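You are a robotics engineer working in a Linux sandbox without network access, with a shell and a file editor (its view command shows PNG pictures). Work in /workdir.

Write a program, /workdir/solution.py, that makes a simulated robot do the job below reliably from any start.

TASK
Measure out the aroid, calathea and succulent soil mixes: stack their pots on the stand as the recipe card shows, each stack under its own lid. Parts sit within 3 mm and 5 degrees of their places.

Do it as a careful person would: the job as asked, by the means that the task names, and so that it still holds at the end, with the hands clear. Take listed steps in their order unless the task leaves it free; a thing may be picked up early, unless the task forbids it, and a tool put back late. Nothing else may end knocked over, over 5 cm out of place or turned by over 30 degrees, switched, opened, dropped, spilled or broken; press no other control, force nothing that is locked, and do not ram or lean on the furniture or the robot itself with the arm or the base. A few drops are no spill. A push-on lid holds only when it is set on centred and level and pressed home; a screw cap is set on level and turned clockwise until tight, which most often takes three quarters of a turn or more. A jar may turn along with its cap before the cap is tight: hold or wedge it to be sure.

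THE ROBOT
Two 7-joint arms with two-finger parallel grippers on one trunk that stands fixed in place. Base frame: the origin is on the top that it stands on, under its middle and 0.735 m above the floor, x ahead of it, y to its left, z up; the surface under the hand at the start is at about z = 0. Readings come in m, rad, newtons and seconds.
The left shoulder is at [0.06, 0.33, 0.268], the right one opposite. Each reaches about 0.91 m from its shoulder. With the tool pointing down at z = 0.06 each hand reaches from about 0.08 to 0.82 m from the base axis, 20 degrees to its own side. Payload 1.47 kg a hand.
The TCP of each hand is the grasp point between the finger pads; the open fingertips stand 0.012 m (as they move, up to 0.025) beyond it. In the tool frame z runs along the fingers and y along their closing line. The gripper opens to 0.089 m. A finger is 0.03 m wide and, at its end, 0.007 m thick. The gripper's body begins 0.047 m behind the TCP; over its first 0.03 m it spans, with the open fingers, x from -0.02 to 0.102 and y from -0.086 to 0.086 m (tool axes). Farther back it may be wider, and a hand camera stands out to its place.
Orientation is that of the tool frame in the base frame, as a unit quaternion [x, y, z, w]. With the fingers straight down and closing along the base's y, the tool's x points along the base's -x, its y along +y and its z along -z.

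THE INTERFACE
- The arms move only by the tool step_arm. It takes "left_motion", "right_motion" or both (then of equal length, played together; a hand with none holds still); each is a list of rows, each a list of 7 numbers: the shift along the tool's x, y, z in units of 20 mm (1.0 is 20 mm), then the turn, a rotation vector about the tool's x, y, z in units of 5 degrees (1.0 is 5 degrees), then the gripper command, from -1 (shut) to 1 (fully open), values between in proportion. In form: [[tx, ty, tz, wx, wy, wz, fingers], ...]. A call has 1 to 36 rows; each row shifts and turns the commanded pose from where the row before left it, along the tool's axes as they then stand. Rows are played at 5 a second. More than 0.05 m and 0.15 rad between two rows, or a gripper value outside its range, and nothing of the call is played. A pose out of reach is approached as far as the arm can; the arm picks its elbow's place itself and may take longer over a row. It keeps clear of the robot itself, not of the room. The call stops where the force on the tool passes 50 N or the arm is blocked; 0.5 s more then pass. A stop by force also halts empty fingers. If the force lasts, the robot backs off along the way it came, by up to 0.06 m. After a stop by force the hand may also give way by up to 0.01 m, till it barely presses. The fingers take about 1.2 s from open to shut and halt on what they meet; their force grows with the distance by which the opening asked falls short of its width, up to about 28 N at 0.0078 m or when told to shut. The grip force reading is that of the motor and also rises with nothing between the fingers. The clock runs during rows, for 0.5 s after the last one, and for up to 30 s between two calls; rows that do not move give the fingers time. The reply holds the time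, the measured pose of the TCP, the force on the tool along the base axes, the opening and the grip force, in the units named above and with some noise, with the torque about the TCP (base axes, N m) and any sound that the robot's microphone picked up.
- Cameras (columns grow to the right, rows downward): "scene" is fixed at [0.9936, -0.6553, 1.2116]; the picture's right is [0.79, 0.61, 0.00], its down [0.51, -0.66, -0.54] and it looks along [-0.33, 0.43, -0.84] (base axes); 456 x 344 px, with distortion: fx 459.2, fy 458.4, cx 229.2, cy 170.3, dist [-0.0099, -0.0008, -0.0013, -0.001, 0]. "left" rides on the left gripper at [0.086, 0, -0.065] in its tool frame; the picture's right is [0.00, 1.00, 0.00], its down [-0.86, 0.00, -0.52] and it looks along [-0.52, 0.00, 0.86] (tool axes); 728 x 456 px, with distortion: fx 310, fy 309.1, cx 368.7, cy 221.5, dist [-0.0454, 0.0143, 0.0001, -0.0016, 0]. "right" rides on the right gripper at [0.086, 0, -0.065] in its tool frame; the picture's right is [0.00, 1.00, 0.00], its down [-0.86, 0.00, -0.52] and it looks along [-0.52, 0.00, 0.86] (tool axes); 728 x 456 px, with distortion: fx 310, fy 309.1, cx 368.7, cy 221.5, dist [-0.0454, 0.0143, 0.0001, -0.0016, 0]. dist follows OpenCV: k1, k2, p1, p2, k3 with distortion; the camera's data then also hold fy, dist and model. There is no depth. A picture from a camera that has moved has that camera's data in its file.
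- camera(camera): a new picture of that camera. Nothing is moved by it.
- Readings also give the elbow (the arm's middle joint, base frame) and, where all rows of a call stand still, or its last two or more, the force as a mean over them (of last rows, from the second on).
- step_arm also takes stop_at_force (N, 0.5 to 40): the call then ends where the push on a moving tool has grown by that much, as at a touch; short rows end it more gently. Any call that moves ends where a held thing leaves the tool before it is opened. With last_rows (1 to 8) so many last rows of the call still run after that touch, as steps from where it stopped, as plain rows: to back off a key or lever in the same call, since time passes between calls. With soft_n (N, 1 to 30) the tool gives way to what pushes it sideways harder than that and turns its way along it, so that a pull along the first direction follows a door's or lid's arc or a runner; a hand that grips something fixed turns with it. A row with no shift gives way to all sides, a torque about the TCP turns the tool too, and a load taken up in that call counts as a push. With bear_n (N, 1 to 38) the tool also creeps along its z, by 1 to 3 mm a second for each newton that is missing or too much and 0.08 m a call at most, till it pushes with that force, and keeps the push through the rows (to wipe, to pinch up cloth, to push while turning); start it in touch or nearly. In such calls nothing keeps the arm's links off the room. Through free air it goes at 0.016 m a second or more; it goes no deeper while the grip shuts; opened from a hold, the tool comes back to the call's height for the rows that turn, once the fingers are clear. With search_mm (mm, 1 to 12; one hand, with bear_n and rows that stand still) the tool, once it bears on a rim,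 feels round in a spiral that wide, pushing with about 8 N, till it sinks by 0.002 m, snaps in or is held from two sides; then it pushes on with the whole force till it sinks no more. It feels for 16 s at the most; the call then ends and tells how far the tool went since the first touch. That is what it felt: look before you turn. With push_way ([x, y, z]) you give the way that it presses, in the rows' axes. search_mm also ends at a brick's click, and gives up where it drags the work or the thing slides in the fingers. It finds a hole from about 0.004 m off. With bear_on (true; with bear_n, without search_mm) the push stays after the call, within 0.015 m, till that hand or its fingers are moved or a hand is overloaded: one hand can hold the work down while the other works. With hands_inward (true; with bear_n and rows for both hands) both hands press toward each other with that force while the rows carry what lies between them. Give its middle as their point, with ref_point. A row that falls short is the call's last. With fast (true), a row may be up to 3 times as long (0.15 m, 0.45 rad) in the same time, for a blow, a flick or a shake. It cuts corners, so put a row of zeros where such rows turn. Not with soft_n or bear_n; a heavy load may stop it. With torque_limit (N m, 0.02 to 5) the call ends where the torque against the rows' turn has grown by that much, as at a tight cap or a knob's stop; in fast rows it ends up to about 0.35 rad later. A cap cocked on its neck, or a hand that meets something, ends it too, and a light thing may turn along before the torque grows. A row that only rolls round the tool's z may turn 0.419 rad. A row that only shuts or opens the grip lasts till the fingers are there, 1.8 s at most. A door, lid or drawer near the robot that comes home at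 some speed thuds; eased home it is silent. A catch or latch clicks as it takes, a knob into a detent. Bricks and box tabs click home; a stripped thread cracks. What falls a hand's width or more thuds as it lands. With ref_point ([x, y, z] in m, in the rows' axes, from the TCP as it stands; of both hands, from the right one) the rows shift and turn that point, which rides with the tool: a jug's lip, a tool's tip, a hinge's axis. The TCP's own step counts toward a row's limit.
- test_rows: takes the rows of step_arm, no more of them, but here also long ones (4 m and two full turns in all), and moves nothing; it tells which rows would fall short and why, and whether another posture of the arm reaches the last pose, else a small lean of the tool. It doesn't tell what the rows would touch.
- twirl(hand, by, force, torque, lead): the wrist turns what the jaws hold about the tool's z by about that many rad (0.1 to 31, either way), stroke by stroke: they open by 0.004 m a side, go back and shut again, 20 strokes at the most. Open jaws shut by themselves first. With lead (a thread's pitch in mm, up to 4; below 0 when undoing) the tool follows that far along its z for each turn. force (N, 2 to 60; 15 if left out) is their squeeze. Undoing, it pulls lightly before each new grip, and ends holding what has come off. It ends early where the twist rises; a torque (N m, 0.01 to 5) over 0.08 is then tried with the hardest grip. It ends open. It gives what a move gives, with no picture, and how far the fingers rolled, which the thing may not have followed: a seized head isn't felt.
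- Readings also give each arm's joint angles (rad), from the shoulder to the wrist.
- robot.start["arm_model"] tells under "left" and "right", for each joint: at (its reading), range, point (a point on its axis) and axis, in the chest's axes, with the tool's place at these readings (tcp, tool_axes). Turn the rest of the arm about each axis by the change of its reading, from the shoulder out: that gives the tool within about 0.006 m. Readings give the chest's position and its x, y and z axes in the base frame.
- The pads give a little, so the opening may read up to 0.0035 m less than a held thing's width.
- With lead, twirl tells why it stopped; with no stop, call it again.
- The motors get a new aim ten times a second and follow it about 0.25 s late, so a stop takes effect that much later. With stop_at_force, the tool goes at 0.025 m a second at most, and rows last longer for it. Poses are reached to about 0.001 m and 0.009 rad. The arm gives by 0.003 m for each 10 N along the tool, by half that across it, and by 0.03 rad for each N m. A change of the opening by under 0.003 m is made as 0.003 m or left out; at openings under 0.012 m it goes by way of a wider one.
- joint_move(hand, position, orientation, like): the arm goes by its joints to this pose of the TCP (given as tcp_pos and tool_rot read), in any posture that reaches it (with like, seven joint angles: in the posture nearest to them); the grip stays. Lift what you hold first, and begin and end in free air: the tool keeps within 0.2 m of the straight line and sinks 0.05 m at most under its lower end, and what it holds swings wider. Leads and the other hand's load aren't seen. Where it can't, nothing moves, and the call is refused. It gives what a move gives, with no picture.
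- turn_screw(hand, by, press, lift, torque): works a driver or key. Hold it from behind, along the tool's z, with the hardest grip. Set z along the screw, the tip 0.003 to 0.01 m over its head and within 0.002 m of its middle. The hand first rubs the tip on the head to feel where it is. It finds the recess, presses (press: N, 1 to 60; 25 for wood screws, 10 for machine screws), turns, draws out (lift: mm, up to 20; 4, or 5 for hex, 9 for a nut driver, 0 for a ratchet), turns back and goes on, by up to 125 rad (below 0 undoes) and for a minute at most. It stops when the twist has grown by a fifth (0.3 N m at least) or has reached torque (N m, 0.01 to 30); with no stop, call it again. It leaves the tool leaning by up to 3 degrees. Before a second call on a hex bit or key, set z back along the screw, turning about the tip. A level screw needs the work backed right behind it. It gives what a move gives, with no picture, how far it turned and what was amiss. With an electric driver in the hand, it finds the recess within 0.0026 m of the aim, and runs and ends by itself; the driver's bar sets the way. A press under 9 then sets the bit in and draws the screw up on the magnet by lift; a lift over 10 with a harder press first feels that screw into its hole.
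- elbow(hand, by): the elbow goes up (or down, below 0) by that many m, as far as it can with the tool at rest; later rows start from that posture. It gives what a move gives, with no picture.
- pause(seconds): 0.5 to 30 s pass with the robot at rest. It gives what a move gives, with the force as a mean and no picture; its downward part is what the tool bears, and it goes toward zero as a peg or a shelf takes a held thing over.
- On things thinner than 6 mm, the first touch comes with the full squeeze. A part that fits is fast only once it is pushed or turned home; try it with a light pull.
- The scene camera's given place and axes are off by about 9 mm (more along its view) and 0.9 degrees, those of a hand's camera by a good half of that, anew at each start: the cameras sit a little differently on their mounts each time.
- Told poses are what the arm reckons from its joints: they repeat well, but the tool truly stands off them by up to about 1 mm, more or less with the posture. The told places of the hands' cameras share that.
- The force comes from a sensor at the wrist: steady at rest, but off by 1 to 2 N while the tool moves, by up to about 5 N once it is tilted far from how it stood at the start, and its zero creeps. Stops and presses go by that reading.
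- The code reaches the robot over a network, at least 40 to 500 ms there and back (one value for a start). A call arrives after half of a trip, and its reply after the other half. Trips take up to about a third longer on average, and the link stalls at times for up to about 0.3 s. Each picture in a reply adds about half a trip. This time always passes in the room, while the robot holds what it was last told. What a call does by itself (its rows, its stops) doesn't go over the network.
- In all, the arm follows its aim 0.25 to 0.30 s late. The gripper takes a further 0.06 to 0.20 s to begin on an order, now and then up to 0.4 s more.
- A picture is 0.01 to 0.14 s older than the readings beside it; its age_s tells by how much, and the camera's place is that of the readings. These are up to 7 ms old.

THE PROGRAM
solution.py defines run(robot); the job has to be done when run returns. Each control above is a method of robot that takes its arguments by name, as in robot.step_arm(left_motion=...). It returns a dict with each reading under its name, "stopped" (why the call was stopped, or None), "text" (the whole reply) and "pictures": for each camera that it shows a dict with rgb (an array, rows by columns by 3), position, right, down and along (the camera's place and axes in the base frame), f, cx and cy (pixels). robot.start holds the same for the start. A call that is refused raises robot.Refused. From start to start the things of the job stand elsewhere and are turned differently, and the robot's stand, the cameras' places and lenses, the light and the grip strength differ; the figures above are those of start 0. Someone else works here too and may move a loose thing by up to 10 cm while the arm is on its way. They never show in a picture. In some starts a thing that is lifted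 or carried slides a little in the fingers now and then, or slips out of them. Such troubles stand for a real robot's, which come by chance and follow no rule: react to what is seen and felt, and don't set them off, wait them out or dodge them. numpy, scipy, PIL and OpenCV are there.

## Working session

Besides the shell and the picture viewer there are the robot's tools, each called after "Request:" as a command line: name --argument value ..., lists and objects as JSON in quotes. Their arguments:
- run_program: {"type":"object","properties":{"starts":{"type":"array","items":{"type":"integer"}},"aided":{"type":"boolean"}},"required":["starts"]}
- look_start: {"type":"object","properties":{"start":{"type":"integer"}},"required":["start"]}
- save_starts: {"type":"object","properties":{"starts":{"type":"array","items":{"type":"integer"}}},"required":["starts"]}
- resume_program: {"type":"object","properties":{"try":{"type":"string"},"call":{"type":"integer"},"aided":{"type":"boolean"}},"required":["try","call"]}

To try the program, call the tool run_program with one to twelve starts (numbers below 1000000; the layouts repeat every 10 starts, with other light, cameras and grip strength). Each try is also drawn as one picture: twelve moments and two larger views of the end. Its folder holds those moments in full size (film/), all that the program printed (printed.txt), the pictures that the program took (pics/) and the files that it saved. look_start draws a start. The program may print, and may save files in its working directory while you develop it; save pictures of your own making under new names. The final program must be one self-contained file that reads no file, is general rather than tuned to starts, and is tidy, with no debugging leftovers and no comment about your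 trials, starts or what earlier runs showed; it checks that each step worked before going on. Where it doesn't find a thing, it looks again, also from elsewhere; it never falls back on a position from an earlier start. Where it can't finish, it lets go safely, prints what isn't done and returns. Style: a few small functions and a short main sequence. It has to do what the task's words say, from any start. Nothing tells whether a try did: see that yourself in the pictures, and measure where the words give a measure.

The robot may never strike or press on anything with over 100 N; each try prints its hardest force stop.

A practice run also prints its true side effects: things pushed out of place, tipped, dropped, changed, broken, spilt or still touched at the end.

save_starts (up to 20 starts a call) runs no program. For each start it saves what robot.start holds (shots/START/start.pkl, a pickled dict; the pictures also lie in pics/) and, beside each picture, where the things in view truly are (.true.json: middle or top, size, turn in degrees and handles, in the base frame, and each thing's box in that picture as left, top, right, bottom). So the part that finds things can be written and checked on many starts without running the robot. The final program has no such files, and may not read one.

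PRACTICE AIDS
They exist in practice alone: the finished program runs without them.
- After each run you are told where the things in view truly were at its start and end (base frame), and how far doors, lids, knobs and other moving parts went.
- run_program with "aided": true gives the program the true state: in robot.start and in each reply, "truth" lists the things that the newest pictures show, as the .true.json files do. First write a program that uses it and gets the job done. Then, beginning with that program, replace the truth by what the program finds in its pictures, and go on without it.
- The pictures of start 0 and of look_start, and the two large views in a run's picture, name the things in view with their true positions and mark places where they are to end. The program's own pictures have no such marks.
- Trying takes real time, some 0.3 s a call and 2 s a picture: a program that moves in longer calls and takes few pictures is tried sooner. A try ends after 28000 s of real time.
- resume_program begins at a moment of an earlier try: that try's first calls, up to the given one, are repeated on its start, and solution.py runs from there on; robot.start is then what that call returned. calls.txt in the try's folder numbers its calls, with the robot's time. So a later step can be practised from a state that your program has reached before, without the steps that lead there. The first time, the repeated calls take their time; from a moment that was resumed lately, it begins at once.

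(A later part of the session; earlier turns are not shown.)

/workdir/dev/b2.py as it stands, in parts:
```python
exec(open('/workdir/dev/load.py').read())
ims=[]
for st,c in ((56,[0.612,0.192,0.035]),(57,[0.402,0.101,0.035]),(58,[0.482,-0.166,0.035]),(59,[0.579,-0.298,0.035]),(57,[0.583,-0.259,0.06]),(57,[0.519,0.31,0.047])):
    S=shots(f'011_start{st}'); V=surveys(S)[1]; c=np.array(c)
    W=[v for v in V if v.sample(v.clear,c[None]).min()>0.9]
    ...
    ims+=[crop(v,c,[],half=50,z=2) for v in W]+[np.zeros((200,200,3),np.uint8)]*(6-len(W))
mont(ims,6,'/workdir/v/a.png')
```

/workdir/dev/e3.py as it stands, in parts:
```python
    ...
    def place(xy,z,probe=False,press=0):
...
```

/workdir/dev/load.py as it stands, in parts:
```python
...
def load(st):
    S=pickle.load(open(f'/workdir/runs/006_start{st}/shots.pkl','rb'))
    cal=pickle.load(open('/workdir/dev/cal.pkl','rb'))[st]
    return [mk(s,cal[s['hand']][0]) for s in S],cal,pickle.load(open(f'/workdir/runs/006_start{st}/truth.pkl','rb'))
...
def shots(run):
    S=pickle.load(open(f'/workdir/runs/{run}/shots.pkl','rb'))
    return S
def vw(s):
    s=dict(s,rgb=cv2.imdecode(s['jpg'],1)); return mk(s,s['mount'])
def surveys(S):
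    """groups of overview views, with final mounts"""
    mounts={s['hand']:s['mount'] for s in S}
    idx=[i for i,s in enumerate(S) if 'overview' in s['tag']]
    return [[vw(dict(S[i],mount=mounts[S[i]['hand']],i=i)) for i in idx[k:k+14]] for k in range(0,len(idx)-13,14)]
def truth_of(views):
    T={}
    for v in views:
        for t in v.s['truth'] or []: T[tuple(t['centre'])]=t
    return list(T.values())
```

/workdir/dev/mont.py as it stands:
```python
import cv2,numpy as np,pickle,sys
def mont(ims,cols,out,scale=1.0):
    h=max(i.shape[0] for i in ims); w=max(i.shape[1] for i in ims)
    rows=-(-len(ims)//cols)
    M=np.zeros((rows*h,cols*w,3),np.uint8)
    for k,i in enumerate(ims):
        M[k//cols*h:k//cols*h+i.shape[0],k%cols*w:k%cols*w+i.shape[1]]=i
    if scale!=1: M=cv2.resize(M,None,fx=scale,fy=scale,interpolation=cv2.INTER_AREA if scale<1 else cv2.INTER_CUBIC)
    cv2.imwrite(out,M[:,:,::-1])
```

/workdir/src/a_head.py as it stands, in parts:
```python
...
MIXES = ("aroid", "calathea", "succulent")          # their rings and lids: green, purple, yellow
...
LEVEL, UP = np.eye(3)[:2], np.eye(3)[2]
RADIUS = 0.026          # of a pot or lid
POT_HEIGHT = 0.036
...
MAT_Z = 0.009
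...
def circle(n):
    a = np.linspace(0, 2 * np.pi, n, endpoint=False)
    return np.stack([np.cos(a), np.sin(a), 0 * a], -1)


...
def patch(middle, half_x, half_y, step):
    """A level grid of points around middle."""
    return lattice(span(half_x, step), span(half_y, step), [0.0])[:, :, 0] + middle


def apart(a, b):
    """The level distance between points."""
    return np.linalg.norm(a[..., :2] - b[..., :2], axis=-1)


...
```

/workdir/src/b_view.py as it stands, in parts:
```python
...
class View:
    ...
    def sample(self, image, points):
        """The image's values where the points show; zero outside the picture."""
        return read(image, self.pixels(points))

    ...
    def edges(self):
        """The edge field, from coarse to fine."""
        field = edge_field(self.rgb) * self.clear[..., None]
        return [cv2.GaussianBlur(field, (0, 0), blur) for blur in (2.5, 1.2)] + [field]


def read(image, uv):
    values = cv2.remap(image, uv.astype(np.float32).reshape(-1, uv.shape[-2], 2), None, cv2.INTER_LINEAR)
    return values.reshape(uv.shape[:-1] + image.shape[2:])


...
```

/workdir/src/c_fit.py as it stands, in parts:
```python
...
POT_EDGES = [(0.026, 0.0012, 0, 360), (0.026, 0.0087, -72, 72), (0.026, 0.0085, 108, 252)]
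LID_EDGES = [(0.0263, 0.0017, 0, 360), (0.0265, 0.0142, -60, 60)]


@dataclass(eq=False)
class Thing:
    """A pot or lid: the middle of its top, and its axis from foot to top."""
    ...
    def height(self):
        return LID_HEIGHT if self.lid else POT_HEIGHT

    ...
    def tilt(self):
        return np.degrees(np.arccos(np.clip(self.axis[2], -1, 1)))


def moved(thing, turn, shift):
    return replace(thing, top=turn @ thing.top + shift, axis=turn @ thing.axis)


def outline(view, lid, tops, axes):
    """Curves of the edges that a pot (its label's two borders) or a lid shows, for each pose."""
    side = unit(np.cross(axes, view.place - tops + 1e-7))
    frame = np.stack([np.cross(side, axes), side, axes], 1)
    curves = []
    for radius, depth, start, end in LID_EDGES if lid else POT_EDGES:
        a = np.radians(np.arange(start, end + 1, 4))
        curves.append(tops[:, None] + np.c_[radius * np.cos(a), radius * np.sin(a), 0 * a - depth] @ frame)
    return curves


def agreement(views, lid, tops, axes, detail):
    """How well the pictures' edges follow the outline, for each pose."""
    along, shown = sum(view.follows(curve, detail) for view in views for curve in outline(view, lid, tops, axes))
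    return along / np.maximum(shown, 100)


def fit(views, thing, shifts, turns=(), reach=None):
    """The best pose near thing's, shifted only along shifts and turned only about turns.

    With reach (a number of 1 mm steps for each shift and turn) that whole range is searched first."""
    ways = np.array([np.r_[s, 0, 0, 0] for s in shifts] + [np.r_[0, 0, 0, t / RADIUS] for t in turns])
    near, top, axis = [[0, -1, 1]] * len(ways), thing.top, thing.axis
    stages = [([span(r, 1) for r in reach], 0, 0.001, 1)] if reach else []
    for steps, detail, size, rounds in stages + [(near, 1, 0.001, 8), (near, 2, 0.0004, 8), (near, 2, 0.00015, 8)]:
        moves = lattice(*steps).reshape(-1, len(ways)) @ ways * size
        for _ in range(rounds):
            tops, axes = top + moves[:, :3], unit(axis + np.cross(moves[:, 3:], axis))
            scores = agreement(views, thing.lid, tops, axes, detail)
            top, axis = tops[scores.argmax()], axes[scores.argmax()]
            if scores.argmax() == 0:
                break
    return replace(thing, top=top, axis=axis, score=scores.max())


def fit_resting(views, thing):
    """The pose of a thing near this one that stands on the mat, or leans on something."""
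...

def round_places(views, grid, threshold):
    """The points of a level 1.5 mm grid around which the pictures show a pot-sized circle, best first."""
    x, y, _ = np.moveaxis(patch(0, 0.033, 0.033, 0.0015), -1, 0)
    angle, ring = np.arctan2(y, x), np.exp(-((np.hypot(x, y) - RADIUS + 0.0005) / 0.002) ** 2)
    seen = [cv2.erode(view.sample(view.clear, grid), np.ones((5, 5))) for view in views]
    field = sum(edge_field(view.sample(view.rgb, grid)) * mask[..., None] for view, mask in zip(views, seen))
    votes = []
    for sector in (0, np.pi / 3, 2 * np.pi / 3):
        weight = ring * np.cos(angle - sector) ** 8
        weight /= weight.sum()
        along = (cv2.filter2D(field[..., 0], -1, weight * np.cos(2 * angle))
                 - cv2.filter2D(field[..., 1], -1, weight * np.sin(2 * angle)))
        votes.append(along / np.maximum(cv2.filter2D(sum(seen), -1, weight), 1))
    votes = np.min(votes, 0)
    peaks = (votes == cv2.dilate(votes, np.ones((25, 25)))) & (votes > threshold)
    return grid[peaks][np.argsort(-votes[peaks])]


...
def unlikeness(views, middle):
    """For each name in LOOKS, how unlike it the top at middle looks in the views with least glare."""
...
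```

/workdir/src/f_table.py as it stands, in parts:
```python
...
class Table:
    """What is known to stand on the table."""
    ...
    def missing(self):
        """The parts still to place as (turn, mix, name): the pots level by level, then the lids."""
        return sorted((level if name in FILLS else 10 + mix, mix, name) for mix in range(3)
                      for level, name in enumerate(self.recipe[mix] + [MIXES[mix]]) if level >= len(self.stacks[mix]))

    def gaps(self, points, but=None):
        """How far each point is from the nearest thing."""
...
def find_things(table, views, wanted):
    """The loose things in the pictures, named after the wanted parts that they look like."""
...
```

```bash
cd /workdir; python3 - <<'E'
import pickle
st=pickle.load(open('/workdir/shots/0/start.pkl','rb')); print(st['arm_model']['left']['range'])
E
cat >> dev/load.py <<'E'
def table_of(run):
    import re
    log=open(f'/workdir/runs/{run}/log.txt').read(); tb=Table()
    tb.rings=np.array([float(x) for x in re.search(r"find_stand -> \('right', array\(.*?\), array\(\[(.*?)\]",log).group(1).split(',')]).reshape(3,3)/1000
    tb.card=np.array([float(x) for x in re.search(r"find_recipe -> .*array\(\[(.*?)\]",log).group(1).split(',')])/1000
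    tb.recipe=[['coir','bark','perlite','bark','charcoal'],['coir','coir','bark','coir','perlite'],['grit','coir','grit','perlite']]
    return tb
E
cat > dev/b3.py <<'E'
exec(open('/workdir/dev/load.py').read())
ims=[]
for st in (56,57,58,59):
    run=f'011_start{st}'; V=surveys(shots(run))[1]; tb=table_of(run); T=[t for t in truth_of(V) if t['centre'][2]>0]
    t0=time.time(); F=find_things(tb,V,[n for *_,n in tb.missing()]); print(st,len(F),time.time()-t0)
    for f in F:
        t=min(T,key=lambda t:np.linalg.norm(t['centre']-f.middle)); d=np.linalg.norm(t['centre']-f.middle)
        if d>0.003 or f.score<0.3: print('   found',f.name,f.middle*1000,'tilt %.0f s%.2f'%(f.tilt,f.score),'| truth',t['name'],t['centre'],t['tilt'])
    for t in T:
        if min(np.linalg.norm(t['centre']-f.middle) for f in F)>0.003: print('   missed',t['name'],t['centre'],t['tilt'])
    grid=patch(np.array([0.45,0,0.04]),.21,.6,.003)
    seen=np.array([v.sample(v.clear,grid) for v in V])
    dens=np.array([v.sample(cv2.GaussianBlur(np.linalg.norm(v.edges[2],axis=2),(0,0),6),grid) for v in V])
    m=np.exp((np.log(dens+0.01)*seen).sum(0)/np.maximum(seen.sum(0),1))*(seen.sum(0)>1)
    m=cv2.GaussianBlur(m,(0,0),3)
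    im=cv2.cvtColor(np.clip(m*700,0,255).astype(np.uint8),cv2.COLOR_GRAY2RGB); im=cv2.resize(im,None,fx=2,fy=2)
    for t in T:
        i,j=(np.array(t['centre'][:2])-grid[0,0,:2])/0.003*2; cv2.circle(im,(int(j),int(i)),2,(255,0,0) if t['tilt']>45 else (0,0,255) if t['centre'][2]>0.03 else (0,200,0),-1)
    ims.append(im)
mont(ims,1,'/workdir/v/a.png')
E
python3 dev/b3.py
```

```text
[[-3.05433, 3.05433], [-2.02458, 2.05949], [-3.05433, 3.05433], [-0.05236, 3.15905], [-3.05433, 3.05433], [-1.65806, 3.10669], [-3.05433, 3.05433]]
56 16 25.287322998046875
   found succulent [ 524.77 -289.35   19.  ] tilt 0 s0.55 | truth orchid bark pot [0.439, -0.279, 0.027] 0
   found  [645.68 525.82  22.63] tilt 28 s0.31 | truth grit pot [0.643, 0.525, 0.035] 91
   found grit [614.98 192.58  20.41] tilt 31 s0.23 | truth grit pot [0.612, 0.192, 0.035] 90
   missed grit pot [0.612, 0.192, 0.035] 90
   missed grit pot [0.643, 0.525, 0.035] 91
57 11 15.936715602874756
   found succulent [ 467.62 -489.9    19.  ] tilt 0 s0.71 | truth orchid bark pot [0.33, -0.4, 0.027] 0
   found charcoal [520.88 313.12  27.  ] tilt 0 s0.37 | truth charcoal pot [0.519, 0.31, 0.047] 0
   found  [397.9  100.33  27.35] tilt 36 s0.26 | truth coco coir pot [0.402, 0.101, 0.035] 90
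   found aroid [ 502.73 -168.9    19.  ] tilt 0 s0.26 | truth grit pot [0.503, -0.164, 0.027] 0
   missed perlite pot [0.483, 0.194, 0.027] 0
   missed orchid bark pot [0.583, -0.259, 0.06] 9
   missed charcoal pot [0.519, 0.31, 0.047] 0
   missed aroid lid [0.53, 0.294, 0.019] 0
   missed coco coir pot [0.402, 0.101, 0.035] 90
   missed perlite pot [0.502, -0.165, 0.06] 11
   missed grit pot [0.482, 0.194, 0.06] 8
   missed grit pot [0.503, -0.164, 0.027] 0
58 14 16.958616495132446
   found succulent [ 561.9 -217.5   19. ] tilt 0 s0.65 | truth coco coir pot [0.635, -0.201, 0.027] 0
   found  [507.6   9.6  19. ] tilt 0 s0.23 | truth perlite pot [0.507, 0.013, 0.027] 0
   missed perlite pot [0.507, 0.013, 0.06] 10
   missed charcoal pot [0.575, 0.148, 0.06] 10
   missed coco coir pot [0.482, -0.166, 0.035] 90
   missed perlite pot [0.507, 0.013, 0.027] 0
59 15 18.62262988090515
   found succulent [ 542.33 -112.87   19.  ] tilt 0 s0.45 | truth grit pot [0.513, -0.169, 0.027] 0
   found grit [507.   260.78  27.  ] tilt 0 s0.22 | truth orchid bark pot [0.505, 0.263, 0.027] 0
   found  [ 597.55 -153.82   25.12] tilt 28 s0.29 | truth coco coir pot [0.594, -0.154, 0.035] 90
   found perlite [ 583.09 -299.12   28.3 ] tilt 29 s0.24 | truth perlite pot [0.579, -0.298, 0.035] 90
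   missed coco coir pot [0.594, -0.154, 0.035] 90
   missed grit pot [0.504, 0.263, 0.06] 10
   missed perlite pot [0.579, -0.298, 0.035] 90
```

View /workdir/v/a.png

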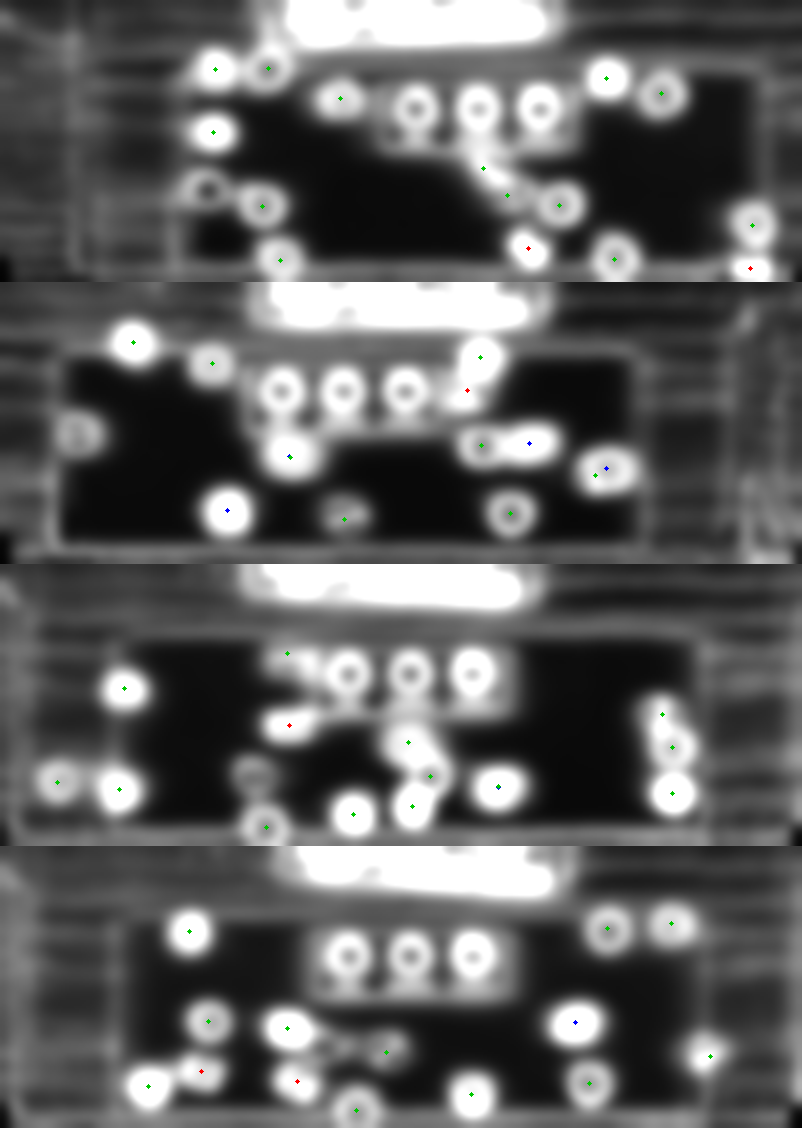

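```bash
cd /workdir; cat > dev/b4.py <<'E'
exec(open('/workdir/dev/load.py').read())
for st in (56,57,58,59):
  run=f'011_start{st}'; SS=surveys(shots(run)); tb=table_of(run)
  for V in SS[1:]:
    T=[t for t in truth_of(V) if t['centre'][2]>0]
    P={z:round_places(V,patch(np.array([0.45,0,z]),.21,.6,.0015),0.08) for z in (0.036,0.054,0.072)}
    P={z:p[tb.gaps(p*[1,1,0.1])>-0.1] for z,p in P.items()}
    P={z:p[tb.gaps(p)>0] for z,p in P.items()}
    C=np.array([t['centre'] for t in T])
    print(st,{z:(len(p),int(sum(apart(C,q).min()>0.03 for q in p))) for z,p in P.items()})
    for t in T:
        if t['tilt']>45 or t['centre'][2]>0.03 or t['centre'][2]==0.018: print('    ',t['name'][:8],t['centre'],t['tilt'],[ "%.0f#%d"%(apart(p,np.array(t['centre'])).min()*1000,apart(p,np.array(t['centre'])).argmin()) for p in P.values()])
E
python3 dev/b4.py
```

```text
56 {0.036: (18, 3), 0.054: (27, 12), 0.072: (18, 5)}
     grit pot [0.612, 0.192, 0.035] 90 ['5#15', '18#15', '25#12']
     grit pot [0.643, 0.525, 0.035] 91 ['10#14', '13#14', '15#4']
56 {0.036: (20, 4), 0.054: (24, 10), 0.072: (27, 15)}
     grit pot [0.612, 0.192, 0.035] 90 ['7#14', '9#15', '16#16']
     grit pot [0.643, 0.525, 0.035] 91 ['10#15', '11#16', '7#5']
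57 {0.036: (15, 4), 0.054: (24, 12), 0.072: (20, 12)}
     orchid b [0.583, -0.259, 0.06] 9 ['3#8', '1#1', '1#0']
     charcoal [0.519, 0.31, 0.047] 0 ['4#4', '2#0', '2#3']
     coco coi [0.402, 0.101, 0.035] 90 ['13#9', '10#14', '55#16']
     perlite  [0.502, -0.165, 0.06] 11 ['6#10', '2#7', '4#1']
     grit pot [0.482, 0.194, 0.06] 8 ['13#12', '6#8', '2#2']
57 {0.036: (17, 6), 0.054: (18, 7), 0.072: (23, 14)}
     orchid b [0.583, -0.259, 0.06] 9 ['10#8', '1#1', '1#0']
     charcoal [0.519, 0.31, 0.047] 0 ['4#5', '2#0', '3#3']
     coco coi [0.402, 0.101, 0.035] 90 ['6#10', '6#16', '65#9']
     perlite  [0.502, -0.165, 0.06] 11 ['6#9', '2#3', '4#1']
     grit pot [0.482, 0.194, 0.06] 8 ['9#11', '5#11', '3#2']
58 {0.036: (17, 3), 0.054: (29, 15), 0.072: (27, 16)}
     perlite  [0.507, 0.013, 0.06] 10 ['5#13', '5#9', '2#1']
     charcoal [0.575, 0.148, 0.06] 10 ['1#10', '1#0', '3#0']
     coco coi [0.482, -0.166, 0.035] 90 ['1#14', '25#21', '31#20']
     perlite  [0.568, -0.514, 0.018] 0 ['1#6', '6#12', '10#8']
58 {0.036: (18, 4), 0.054: (25, 11), 0.072: (34, 19)}
     perlite  [0.507, 0.013, 0.06] 10 ['5#13', '5#6', '4#1']
     charcoal [0.575, 0.148, 0.06] 10 ['2#10', '1#0', '3#0']
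     coco coi [0.482, -0.166, 0.035] 90 ['2#14', '4#24', '84#5']
     perlite  [0.568, -0.514, 0.018] 0 ['3#9', '15#10', '24#15']
59 {0.036: (16, 2), 0.054: (29, 14), 0.072: (30, 16)}
     coco coi [0.594, -0.154, 0.035] 90 ['7#13', '12#11', '25#29']
     grit pot [0.504, 0.263, 0.06] 10 ['6#12', '7#6', '4#0']
     perlite  [0.579, -0.298, 0.035] 90 ['6#14', '8#15', '11#21']
59 {0.036: (17, 3), 0.054: (26, 12), 0.072: (24, 15)}
     coco coi [0.594, -0.154, 0.035] 90 ['6#13', '15#17', '24#12']
     grit pot [0.504, 0.263, 0.06] 10 ['5#12', '4#3', '3#0']
     perlite  [0.579, -0.298, 0.035] 90 ['5#14', '8#18', '39#13']
```

```bash
cd /workdir; python3 - <<'E'
p='src/c_fit.py'; s=open(p).read()
s=s.replace('''LID_EDGES = [(0.0263, 0.0017, 0, 360), (0.0265, 0.0142, -60, 60)]
''','''LID_EDGES = [(0.0263, 0.0017, 0, 360), (0.0265, 0.0142, -60, 60)]
LYING_EDGES = [(0.026, 0.0012, -88, 88), (0.026, 0.0087, -80, 80), (0.025, 0.03, -80, 80)]
''')
s=s.replace('''        return np.degrees(np.arccos(np.clip(self.axis[2], -1, 1)))

''','''        return np.degrees(np.arccos(np.clip(self.axis[2], -1, 1)))

    @property
    def lying(self):
        return self.tilt > 60

''',1)
s=s.replace("def outline(view, lid, tops, axes):","def outline(view, thing, tops, axes):")
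s=s.replace("in LID_EDGES if lid else POT_EDGES:","in LID_EDGES if thing.lid else LYING_EDGES if thing.lying else POT_EDGES:")
s=s.replace("def agreement(views, lid, tops, axes, detail):","def agreement(views, thing, tops, axes, detail):")
s=s.replace("outline(view, lid, tops, axes))","outline(view, thing, tops, axes))")
s=s.replace("agreement(views, thing.lid, tops","agreement(views, thing, tops")
open(p,'w').write(s)
E
cat > dev/b5.py <<'E'
exec(open('/workdir/dev/load.py').read())
L=[]
for st in (56,57,58,59):
  run=f'011_start{st}'; SS=surveys(shots(run))
  for V in SS[1:2]:
    for t in truth_of(V):
        if t['centre'][2]>0 and t['tilt']>45:
            c=np.array(t['centre']); W=[v for v in V if v.sample(v.clear,c[None]).min()>0.9]
            F=sorted([fit(W,Thing(False,c+a*0.018,a),3*LEVEL,reach=(2,2)) for a in circle(24)],key=lambda f:-f.score)
            f=fit(W,F[0],np.eye(3),[UP]); print(st,t['name'],c,'fit',(f.middle-c)*1000,f.axis,'s%.2f'%f.score,['%.2f@%.0f'%(g.score,np.degrees(np.arccos(np.clip(g.axis@f.axis,-1,1)))) for g in F[:5]])
            L.append((W,f))
R=np.arange(0.018,0.028,0.001); D=np.arange(-0.002,0.039,0.001)
M=np.zeros((len(D),len(R)))
for i,d in enumerate(D):
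  for j,r in enumerate(R):
    LYING_EDGES=[(r,d,-80,80)]; M[i,j]=np.mean([agreement(W,f,f.top[None],f.axis[None],2)[0] for W,f in L])
for d,m in zip(D,M):
    if m.max()>0.2: print("%.0f"%(d*1000),(m*100).round())
E
python3 dev/b5.py
```

```text
56 grit pot [0.61 0.19 0.04] fit [-0.66  0.97 -2.2 ] [ 0.77 -0.64  0.  ] s0.34 ['0.26@6', '0.22@171', '0.20@9', '0.18@174', '0.16@24']
56 grit pot [0.64 0.53 0.04] fit [-1.89  1.01  0.85] [1.   0.03 0.  ] s0.38 ['0.36@2', '0.25@13', '0.20@178', '0.19@167', '0.18@17']
57 coco coir pot [0.4  0.1  0.04] fit [-0.58 -0.21 -1.75] [-0.24 -0.97  0.  ] s0.45 ['0.40@1', '0.28@179', '0.22@14', '0.20@16', '0.20@164']
58 coco coir pot [ 0.48 -0.17  0.04] fit [ 0.15  0.21 -1.25] [-1.   -0.07  0.  ] s0.32 ['0.20@4', '0.20@176', '0.16@11', '0.13@169', '0.12@131']
59 coco coir pot [ 0.59 -0.15  0.04] fit [ 0.61 -0.54 -0.6 ] [ 0.87 -0.49  0.  ] s0.40 ['0.38@1', '0.26@179', '0.18@14', '0.16@16', '0.15@151']
59 perlite pot [ 0.58 -0.3   0.04] fit [ 0.59 -0.32 -1.95] [ 0.94 -0.35  0.  ] s0.31 ['0.23@6', '0.18@174', '0.17@171', '0.17@9', '0.15@156']
-2 [16. 18. 20. 23. 24. 24. 22. 17. 13. 10.  9.]
-1 [14. 15. 17. 20. 24. 28. 30. 30. 23. 17. 13.]
0 [18. 19. 18. 21. 24. 30. 36. 41. 39. 31. 22.]
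1 [19. 20. 21. 22. 24. 27. 32. 40. 46. 43. 34.]
2 [18. 18. 20. 21. 21. 21. 23. 30. 37. 40. 37.]
3 [17. 17. 17. 18. 17. 14. 12. 14. 20. 26. 28.]
7 [14. 15. 18. 21. 22. 21. 20. 18. 15. 11.  7.]
8 [14. 15. 17. 21. 25. 27. 28. 31. 29. 23. 16.]
9 [11. 14. 17. 19. 23. 28. 29. 30. 34. 31. 23.]
10 [ 6.  7. 10. 12. 16. 21. 24. 20. 19. 22. 20.]
28 [21. 21. 18. 15. 15. 12.  8.  5.  2. -1. -4.]
29 [16. 20. 21. 18. 18. 21. 19. 13.  8.  3. -0.]
30 [ 9. 14. 18. 19. 15. 18. 23. 23. 17.  9.  5.]
34 [27. 25. 18. 12. 10. 11. 12. 13. 14. 16. 16.]
35 [36. 42. 41. 34. 27. 20. 16. 14. 14. 15. 15.]
36 [39. 45. 49. 46. 40. 32. 23. 17. 14. 13. 13.]
37 [32. 36. 40. 42. 40. 34. 28. 22. 17. 13. 11.]
38 [19. 20. 22. 24. 26. 27. 25. 22. 19. 16. 13.]
```

```bash
cd /workdir; python3 - <<'E'
p='src/c_fit.py'; s=open(p).read()
s=s.replace("LYING_EDGES = [(0.026, 0.0012, -88, 88), (0.026, 0.0087, -80, 80), (0.025, 0.03, -80, 80)]","LYING_EDGES = [(0.026, 0.001, -88, 88), (0.026, 0.0088, -80, 80), (0.0203, 0.036, -80, 80)]")
s=s.replace('''def round_places(''','''def fit_free(views, thing):
    return fit(views, thing, np.eye(3), [UP] if thing.lying else LEVEL)


def fit_fallen(views, place):
    """The pose of a thing near place that lies on its side, or stands at any height."""
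    x, y, _ = place
    views = [view for view in views if view.sample(view.clear, place[None]) > 0.5]
    lying = [Thing(False, [x, y, MAT_Z + RADIUS] + axis * POT_HEIGHT / 2, axis) for axis in circle(12)]
    fits = [fit(views, guess, 3 * LEVEL, [4 * UP], reach=(6, 6, 1)) for guess in lying]
    fits += [fit(views, Thing(lid, np.array([x, y, 0.052]), UP), 3 * np.eye(3), reach=(5, 5, 10)) for lid in (False, True)]
    return max((fit_free(views, guess) for guess in fits), key=lambda t: t.score)


def round_places(''')
open(p,'w').write(s)
E
cat > dev/b6.py <<'E'
exec(open('/workdir/dev/load.py').read())
for st in sys.argv[1:]:
  run=f'011_start{st}'; SS=surveys(shots(run)); tb=table_of(run)
  for V in SS[1:]:
    T=[t for t in truth_of(V) if t['centre'][2]>0]; t0=time.time(); print(st); plain=[]
    for p in round_places(V,patch(np.array([0.45,0,0.036]),.21,.6,.0015),0.08):
        if tb.gaps(p)<=0: continue
        u=unlikeness(V,p); a=fit_resting(V,Thing(min(u,key=u.get) in MIXES,p,UP)); b=fit_fallen(V,p)
        t=min(T,key=lambda t:np.linalg.norm(t['centre']-b.middle)); d=(b.middle-t['centre'])*1000
        if np.linalg.norm(a.middle-b.middle)<0.003 and a.lid==b.lid: plain.append("%.2f/%.2f"%(a.score,b.score)); continue
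        print("   u%.1f rest %s t%2.0f s%.2f | fallen %s %s t%2.0f s%.2f |"%(min(u.values()),'lid' if a.lid else 'pot',a.tilt,a.score,'lid' if b.lid else 'pot',(b.middle*1000).round(),b.tilt,b.score),(t['name'][:7],t['tilt'],d.round()) if np.linalg.norm(d)<30 else '')
    print('   same',*plain,"%.0fs"%(time.time()-t0))
E
(python3 dev/b6.py 56 57 > v/o1.txt &  python3 dev/b6.py 58 59 > v/o2.txt; wait); cat v/o1.txt v/o2.txt | sed 's/array//; s/  */ /g'
```

```text
56
 u0.5 rest lid t 0 s0.55 | fallen lid [ 526. -290. 13.] t 2 s0.68 | 
 u1.6 rest lid t28 s0.31 | fallen pot [644. 526. 32.] t90 s0.58 | ('grit po', 91, ([ 1., 1., -3.]))
 u0.9 rest pot t31 s0.23 | fallen pot [612. 193. 33.] t90 s0.47 | ('grit po', 90, ([-0., 1., -2.]))
 u1.7 rest lid t27 s0.15 | fallen pot [657. 610. 26.] t90 s0.22 | 
 u1.5 rest pot t36 s0.15 | fallen pot [ 313. -286. 24.] t90 s0.21 | 
 same 0.60/0.66 0.57/0.60 0.52/0.53 0.55/0.57 0.60/0.60 0.48/0.50 0.46/0.47 0.48/0.49 0.34/0.36 0.49/0.51 0.38/0.40 0.52/0.56 0.58/0.63 96s
56
 u0.4 rest lid t 0 s0.52 | fallen lid [ 526. -290. 13.] t 2 s0.65 | 
 u0.7 rest pot t27 s0.19 | fallen pot [611. 193. 32.] t90 s0.44 | ('grit po', 90, ([-1., 1., -3.]))
 u1.7 rest lid t25 s0.29 | fallen pot [643. 526. 34.] t90 s0.62 | ('grit po', 91, ([-0., 1., -1.]))
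 u1.7 rest lid t24 s0.13 | fallen pot [ 250. -209. 35.] t90 s0.31 | 
 u1.8 rest lid t25 s0.29 | fallen pot [643. 526. 34.] t90 s0.62 | ('grit po', 91, ([-0., 1., -1.]))
 u1.7 rest lid t35 s0.13 | fallen pot [228. 246. 40.] t90 s0.22 | 
 u1.7 rest lid t 0 s0.11 | fallen pot [ 251. -191. 38.] t90 s0.29 | 
 same 0.52/0.54 0.58/0.58 0.57/0.58 0.53/0.55 0.54/0.55 0.52/0.53 0.53/0.54 0.37/0.40 0.42/0.44 0.48/0.48 0.37/0.38 0.54/0.57 0.59/0.62 114s
57
 u0.6 rest pot t 0 s0.37 | fallen pot [520. 311. 46.] t 2 s0.54 | ('charcoa', 0, ([ 1., 1., -1.]))
 u1.1 rest pot t 0 s0.30 | fallen pot [ 584. -260. 60.] t12 s0.61 | ('orchid ', 9, ([ 1., -1., -0.]))
 u1.8 rest pot t36 s0.26 | fallen pot [401. 101. 33.] t90 s0.45 | ('coco co', 90, ([-1., -0., -2.]))
 u1.8 rest lid t 0 s0.26 | fallen pot [ 503. -165. 59.] t 9 s0.47 | ('perlite', 11, ([ 1., -0., -1.]))
 u1.9 rest lid t37 s0.16 | fallen pot [443. 109. 33.] t90 s0.15 | 
 u1.4 rest pot t 9 s0.17 | fallen pot [483. 194. 59.] t 8 s0.48 | ('grit po', 8, ([ 1., 0., -1.]))
 u2.0 rest pot t22 s0.15 | fallen lid [638. 549. 5.] t21 s0.25 | 
 u1.9 rest lid t23 s0.12 | fallen pot [ 606. -506. 23.] t90 s0.20 | 
 same 0.53/0.58 0.71/0.71 0.54/0.57 0.51/0.52 0.48/0.49 0.34/0.35 0.51/0.57 70s
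57
 u0.4 rest pot t 0 s0.34 | fallen pot [519. 311. 46.] t 1 s0.52 | ('charcoa', 0, ([ 0., 1., -1.]))
 u1.3 rest pot t 0 s0.27 | fallen pot [ 584. -260. 60.] t10 s0.63 | ('orchid ', 9, ([ 1., -1., 0.]))
 u1.6 rest pot t 0 s0.20 | fallen pot [ 502. -165. 59.] t10 s0.43 | ('perlite', 11, ([ 0., -0., -1.]))
 u2.1 rest pot t23 s0.23 | fallen pot [401. 101. 33.] t90 s0.39 | ('coco co', 90, ([-1., -0., -2.]))
 u1.2 rest pot t 0 s0.15 | fallen pot [483. 195. 59.] t 9 s0.48 | ('grit po', 8, ([ 1., 1., -1.]))
 u1.8 rest lid t 0 s0.08 | fallen pot [455. 100. 31.] t90 s0.13 | 
 u2.4 rest lid t38 s0.16 | fallen pot [623. 544. 38.] t90 s0.24 | 
 u1.6 rest lid t23 s0.09 | fallen pot [644. 505. -24.] t22 s0.20 | 
 u2.2 rest pot t25 s0.14 | fallen lid [586. 554. -11.] t20 s0.20 | 
 u2.0 rest pot t30 s0.18 | fallen pot [623. 543. 38.] t90 s0.23 | 
 same 0.54/0.57 0.71/0.72 0.53/0.56 0.51/0.54 0.46/0.47 0.35/0.35 0.52/0.56 83s
58
 u0.5 rest pot t13 s0.37 | fallen lid [ 571. -516. 9.] t15 s0.44 | ('perlite', 0, ([ 3., -2., -9.]))
 u1.5 rest pot t 0 s0.31 | fallen pot [576. 146. 56.] t 7 s0.56 | ('charcoa', 10, ([ 1., -2., -4.]))
 u1.9 rest lid t 0 s0.23 | fallen pot [507. 13. 60.] t11 s0.48 | ('perlite', 10, ([-0., 0., -0.]))
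 u2.1 rest pot t37 s0.25 | fallen pot [ 482. -166. 33.] t90 s0.50 | ('coco co', 90, ([ 0., 0., -2.]))
 u1.9 rest lid t20 s0.11 | fallen pot [ 456. -168. 33.] t90 s0.27 | ('coco co', 90, ([-26., -2., -2.]))
 u1.7 rest pot t35 s0.11 | fallen lid [ 633. -609. 28.] t30 s0.23 | 
 same 0.62/0.63 0.60/0.63 0.53/0.56 0.54/0.58 0.61/0.62 0.51/0.53 0.49/0.51 0.65/0.69 0.61/0.63 0.52/0.55 0.56/0.57 73s
58
 u0.4 rest pot t 0 s0.29 | fallen pot [ 569. -518. 7.] t16 s0.41 | ('perlite', 0, ([ 1., -4., -11.]))
 u1.6 rest pot t 0 s0.32 | fallen pot [575. 148. 60.] t11 s0.60 | ('charcoa', 10, ([-0., -0., -0.]))
 u1.9 rest lid t 0 s0.22 | fallen pot [507. 13. 59.] t11 s0.46 | ('perlite', 10, ([-0., 0., -1.]))
 u1.5 rest pot t38 s0.23 | fallen pot [ 482. -166. 32.] t90 s0.53 | ('coco co', 90, ([ 0., 0., -3.]))
 u1.8 rest lid t 0 s0.08 | fallen pot [ 456. -167. 32.] t90 s0.30 | ('coco co', 90, ([-26., -1., -3.]))
 u2.9 rest lid t37 s0.27 | fallen pot [643. 625. 32.] t90 s0.25 | 
 u1.7 rest lid t22 s0.06 | fallen pot [237. 212. 38.] t90 s0.29 | 
 same 0.54/0.59 0.51/0.56 0.57/0.58 0.56/0.57 0.56/0.58 0.51/0.52 0.48/0.50 0.52/0.55 0.61/0.62 0.67/0.69 0.58/0.60 95s
59
 u0.5 rest pot t 0 s0.58 | fallen pot [362. 312. 26.] t15 s0.59 | ('coco co', 0, ([-2., 0., -1.]))
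 u0.3 rest pot t 0 s0.47 | fallen lid [ 503. -287. 35.] t 0 s0.49 | ('perlite', 0, ([0., 0., 8.]))
 u0.2 rest lid t18 s0.61 | fallen lid [558. 465. 10.] t 2 s0.60 | ('aroid l', 19, ([ 2., -0., -6.]))
 u0.3 rest lid t 0 s0.45 | fallen lid [ 542. -118. 14.] t 0 s0.61 | 
 u1.2 rest pot t 0 s0.22 | fallen pot [505. 263. 60.] t10 s0.59 | ('grit po', 10, ([ 1., 0., -0.]))
 u1.7 rest pot t28 s0.29 | fallen pot [ 594. -154. 34.] t90 s0.46 | ('coco co', 90, ([ 0., -0., -1.]))
 u1.6 rest pot t29 s0.24 | fallen pot [ 579. -299. 34.] t90 s0.48 | ('perlite', 90, ([ 0., -1., -1.]))
 u1.4 rest pot t21 s0.11 | fallen pot [ 634. -605. 30.] t90 s0.24 | 
 same 0.59/0.63 0.61/0.65 0.62/0.64 0.56/0.57 0.53/0.53 0.40/0.40 0.53/0.54 0.56/0.59 76s
59
 u0.3 rest lid t18 s0.64 | fallen lid [557. 465. 10.] t 1 s0.59 | ('aroid l', 19, ([ 1., -0., -6.]))
 u0.3 rest lid t 0 s0.51 | fallen lid [ 542. -118. 14.] t 0 s0.62 | 
 u1.7 rest pot t 0 s0.26 | fallen pot [505. 263. 59.] t11 s0.64 | ('grit po', 10, ([ 1., 0., -1.]))
 u1.8 rest pot t37 s0.29 | fallen pot [ 595. -154. 34.] t90 s0.44 | ('coco co', 90, ([ 1., 0., -1.]))
 u0.4 rest pot t31 s0.21 | fallen pot [ 580. -298. 34.] t90 s0.44 | ('perlite', 90, ([ 1., -0., -1.]))
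 u0.4 rest pot t17 s0.21 | fallen lid [281. 203. 10.] t26 s0.33 | 
 u2.8 rest lid t37 s0.29 | fallen pot [636. 635. 31.] t90 s0.25 | 
 same 0.59/0.61 0.58/0.59 0.57/0.57 0.52/0.54 0.57/0.58 0.40/0.41 0.54/0.55 0.53/0.54 0.39/0.41 0.54/0.56 81s
```

```bash
cd /workdir; cat > dev/b7.py <<'E'
exec(open('/workdir/dev/load.py').read())
import re
A=[]
for run in sys.argv[1:]:
    S=shots(run); log=open(f'/workdir/runs/{run}/log.txt').read()
    idx=[i for i,s in enumerate(S) if 'check_stack' in s['tag']]
    recs=re.findall(r"check_stack -> n=(\d) (\w+) top\[(.*?)\]",log)
    for (n,name,top),i in zip(recs,idx[::2]):
        V=[vw(S[i]),vw(S[i+1])]; top=np.array(top.split(),float)/1000; lid=name in MIXES
        row=[]
        for th in [Thing(lid,top,UP)]+([] if lid else [Thing(True,top+0.014*UP,UP),Thing(False,top+0.03*UP,UP)]):
            seated=fit(V[:1],th,LEVEL,reach=(3,3)); level=fit(V,seated,np.eye(3))
            free=fit_free(V,fit(V,th,1.5*np.eye(3),reach=(8,8,6)))
            row+=[level.score,(level.top[2]-th.top[2])*1000,free.score,(free.top[2]-top[2])*1000,free.tilt]
        A.append((name,row))
pickle.dump(A,open(f'/workdir/dev/b7_{sys.argv[1]}.pkl','wb'))
E
(python3 dev/b7.py 013_start7{0,1,2,3,4} & python3 dev/b7.py 013_start7{5,6,7,8,9}; wait); python3 - <<'E'
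import pickle,glob,numpy as np
np.set_printoptions(precision=2,suppress=True,linewidth=170)
A=sum((pickle.load(open(f,'rb')) for f in glob.glob('/workdir/dev/b7_*.pkl')),[])
print('level score, dz, free score, free z over top, tilt')
for n in sorted({a for a,_ in A}):
    R=np.array([r for a,r in A if a==n]); print(n,len(R),'min',R.min(0)[:5],'max',R.max(0)[:5])
R=np.array([r for a,r in A if len(r)>5])
for k,n in((5,'no lid'),(10,'no pot')): print(n,'min',R.min(0)[k:k+5],'med',np.median(R,0)[k:k+5],'max',R.max(0)[k:k+5])
print(R[(R[:,5]>0.2)&(abs(R[:,6])<6)][:,5:10]); print(R[(R[:,7]>0.25)&(R[:,8]>8)][:,5:10]); print(R[(R[:,12]>0.22)|(R[:,10]>0.2)][:,10:])
E
```

```text
level score, dz, free score, free z over top, tilt
aroid 10 min [ 0.54 -3.45  0.54 -1.58  0.33] max [ 0.63 -0.95  0.64 -0.98  1.26]
bark 30 min [ 0.4  -0.35  0.42 -0.48  0.33] max [0.57 1.3  0.58 1.35 2.16]
calathea 10 min [ 0.5  -1.6   0.52 -3.65  0.  ] max [ 0.57 -0.1   0.58 -0.35  2.24]
charcoal 10 min [ 0.45 -1.3   0.46 -2.1   0.35] max [0.6  0.95 0.61 1.12 2.57]
coir 50 min [ 0.44 -0.3   0.45 -3.03  0.  ] max [0.6  1.1  0.61 1.27 2.77]
grit 20 min [ 0.37 -0.3   0.39 -0.9   0.  ] max [0.56 1.65 0.56 1.72 2.14]
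perlite 30 min [  0.33  -0.2    0.31 -13.05   0.94] max [ 0.46  1.15  0.47  1.12 20.62]
succulent 10 min [ 0.56 -1.4   0.56 -1.27  0.  ] max [0.64 0.4  0.64 0.22 1.33]
no lid min [  0.13 -12.4    0.24  -7.53   0.  ] med [ 0.23 -4.35  0.47 -0.3   0.94] max [ 0.52  6.55  0.57  6.42 14.74]
no pot min [  0.06 -10.7    0.13  -1.03   0.  ] med [ 0.13 -0.75  0.39  2.75  3.83] max [ 0.21  6.15  0.61 44.07 21.28]
[[ 0.23 -3.2   0.5   0.27  0.94]
 [ 0.2   1.6   0.5  -0.85  0.55]
 [ 0.22 -5.7   0.51 -0.7   0.33]
 [ 0.2   0.85  0.43 -0.7   0.33]
 [ 0.23  2.45  0.54 -0.32  0.47]
 [ 0.22 -2.4   0.52  0.9   1.26]
 [ 0.21 -4.45  0.45 -0.47  1.13]
 [ 0.21  4.45  0.51 -0.2   1.5 ]
 [ 0.23 -4.4   0.53  0.35  0.  ]
 [ 0.23 -3.45  0.53  0.2   0.  ]
 [ 0.21 -4.25  0.51  0.58  1.76]
 [ 0.22 -2.2   0.5   0.05  0.66]
 [ 0.22 -5.05  0.56 -0.55  1.33]
 [ 0.24 -2.35  0.56 -0.78  0.47]
 [ 0.25 -1.1   0.51  0.27  1.26]
 [ 0.23 -4.05  0.53 -0.42  0.78]
 [ 0.23 -0.25  0.51  0.07  1.25]
 [ 0.22 -0.35  0.54  0.2   0.64]
 [ 0.22 -2.3   0.46 -1.3   6.18]
 [ 0.22  1.4   0.53  0.52  1.04]
 [ 0.2   3.15  0.53 -0.02  0.93]
 [ 0.23 -5.15  0.5  -0.05  0.55]
 [ 0.21 -2.65  0.57 -0.25  0.94]
 [ 0.25 -4.55  0.46 -2.67  8.18]
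 [ 0.21 -4.35  0.47 -0.1   0.64]
 [ 0.21 -4.    0.48 -0.4   0.91]
 [ 0.24 -0.85  0.53 -0.95  1.04]
 [ 0.27 -4.1   0.49  0.2   0.88]
 [ 0.23 -4.15  0.46 -1.13  0.88]
 [ 0.21 -2.5   0.48 -0.88  0.64]
 [ 0.21  0.7   0.45  0.13  1.88]
 [ 0.22 -0.2   0.49 -0.32  1.04]
 [ 0.21 -0.75  0.5  -0.43  1.76]
 [ 0.21 -0.9   0.53 -0.18  0.94]
 [ 0.2   5.7   0.4  -0.93  1.05]
 [ 0.23 -1.7   0.43 -0.95  0.88]
 [ 0.22 -4.4   0.54 -0.7   1.36]
 [ 0.24 -3.25  0.44 -0.4   0.33]
 [ 0.23 -4.9   0.39 -0.9   1.04]
 [ 0.25 -0.9   0.45 -0.63  1.33]]
[]
[[  0.13  -1.6    0.45   1.4   14.13]
 [  0.14  -0.25   0.44   1.7    1.15]
 [  0.13  -2.7    0.48  -0.85   1.58]
 [  0.13  -0.9    0.37   1.87  20.7 ]
 [  0.15  -9.75   0.52   0.3    0.89]
 [  0.11   0.55   0.43   2.82  19.8 ]
 [  0.11  -3.05   0.23  12.62  14.9 ]
 [  0.08  -0.15   0.45   1.9   10.17]
 [  0.11   0.25   0.52  -0.17   1.25]
 [  0.1    0.55   0.4    1.57  13.13]
 [  0.13  -4.25   0.25   6.58  17.16]
 [  0.15  -4.4    0.26   8.17  18.52]
 [  0.12  -1.85   0.39   1.9   15.55]
 [  0.17  -7.1    0.48  -0.3   18.76]
 [  0.13  -3.15   0.42   1.85  15.78]
 [  0.17  -7.55   0.27  11.43  19.71]
 [  0.15 -10.7    0.47   0.52   1.04]
 [  0.12  -0.75   0.25  13.    12.36]
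 [  0.09   0.35   0.43   0.62   0.47]
 [  0.14  -6.55   0.54  -0.75   2.65]
 [  0.12  -2.9    0.52   0.05   1.92]
 [  0.13   5.05   0.54   0.85   3.63]
 [  0.13  -2.3    0.38   3.17   9.84]
 [  0.14  -2.55   0.35   7.55   2.3 ]
 [  0.11  -1.75   0.35   8.47  19.32]
 [  0.12  -3.7    0.56   0.5    0.33]
 [  0.1   -1.85   0.55   0.72   1.04]
 [  0.11  -0.4    0.44   2.    14.93]
 [  0.08  -0.75   0.57   0.35   1.87]
 [  0.1    2.75   0.46   4.1   11.94]
 [  0.1   -1.15   0.59  -0.02   1.33]
 [  0.13  -0.2    0.51   0.12   1.26]
 [  0.13   0.4    0.38   5.92   1.36]
 [  0.13   2.05   0.38   6.4    2.05]
 [  0.14  -4.1    0.6   -0.5    1.23]
 [  0.15  -2.55   0.26  15.15  15.78]
 [  0.18 -10.25   0.25  14.23  13.3 ]
 [  0.11  -0.1    0.27   6.1   10.65]
 [  0.12  -2.75   0.5    0.65   1.26]
 [  0.12   1.     0.53  -0.4    0.95]
 [  0.12   0.75   0.56  -0.35   1.68]
 [  0.08  -2.25   0.58  -0.35   1.47]
 [  0.11  -3.25   0.54   0.57   2.19]
 [  0.14   0.15   0.55   0.8    0.03]
 [  0.13  -2.2    0.54  -0.4    0.66]
 [  0.15  -1.55   0.51   0.65   1.07]
 [  0.21  -7.85   0.24  21.25  14.11]
 [  0.12   0.95   0.6    0.52   0.83]
 [  0.17  -8.95   0.49   1.62  15.24]
 [  0.13  -4.1    0.55   0.35   0.94]
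 [  0.11  -1.95   0.23  13.4   14.08]
 [  0.13   4.25   0.56   0.65   0.89]
 [  0.1    5.75   0.38   1.92  15.65]
 [  0.13  -0.95   0.55   0.35   1.33]
 [  0.15   2.45   0.61   0.95   0.88]
 [  0.16  -2.65   0.57   1.02   0.63]
 [  0.14   2.4    0.47   0.85   1.68]
 [  0.16  -2.65   0.38   5.92   2.3 ]
 [  0.1    1.6    0.37   4.5   10.36]
 [  0.13   1.65   0.58  -0.05   0.33]
 [  0.16  -8.4    0.49   0.55   1.26]
 [  0.13 -10.4    0.39   1.42  14.2 ]
 [  0.13  -0.45   0.51   0.68   0.71]
 [  0.14  -4.95   0.55   1.02   0.93]
 [  0.15  -1.05   0.53   0.55   0.  ]
 [  0.13   0.2    0.49   0.82   1.22]
 [  0.11   2.1    0.47   0.8   15.9 ]
 [  0.12   0.65   0.32  11.57  17.38]
 [  0.1   -0.25   0.5   -1.03   2.34]
 [  0.1   -0.75   0.47   0.55   0.55]
 [  0.12  -7.2    0.39   0.85  14.13]
 [  0.12   6.15   0.5   -0.3    1.36]
 [  0.06  -2.7    0.52  -0.42   0.94]
 [  0.15   0.1    0.54  -0.6    2.23]
 [  0.12   1.5    0.51  -0.6    1.26]
 [  0.14   1.55   0.34   7.97   8.09]
 [  0.16  -4.75   0.52   1.35   1.04]
 [  0.2   -4.     0.59   0.65   0.86]
 [  0.12   1.65   0.49   0.85   0.47]
 [  0.18  -8.95   0.27  14.65  18.48]
 [  0.13   0.95   0.47   0.55   0.47]
 [  0.14   1.8    0.46   1.45   0.64]
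 [  0.14  -4.45   0.26   8.67   8.48]
 [  0.1    0.15   0.57  -0.07   1.08]
 [  0.11   0.65   0.5    1.3    0.33]
 [  0.08  -1.5    0.54   1.05   0.55]
 [  0.17  -8.25   0.3    9.77   4.44]
 [  0.08   1.85   0.29   9.8    3.62]
 [  0.14  -3.75   0.49   2.77   9.04]
 [  0.11  -3.     0.46   2.75   5.72]
 [  0.1    4.6    0.38   1.02  15.97]
 [  0.12   4.85   0.44   1.22   1.52]
 [  0.14   1.25   0.44   0.2    2.18]
 [  0.1    0.95   0.22  18.5    1.32]
 [  0.12  -1.65   0.24  15.37  17.89]
 [  0.16  -6.8    0.5   -0.25   1.21]
 [  0.12  -3.15   0.48  -0.15   1.19]
 [  0.11   2.     0.39   1.1    3.96]
 [  0.09   3.4    0.42   2.75  11.5 ]]
```

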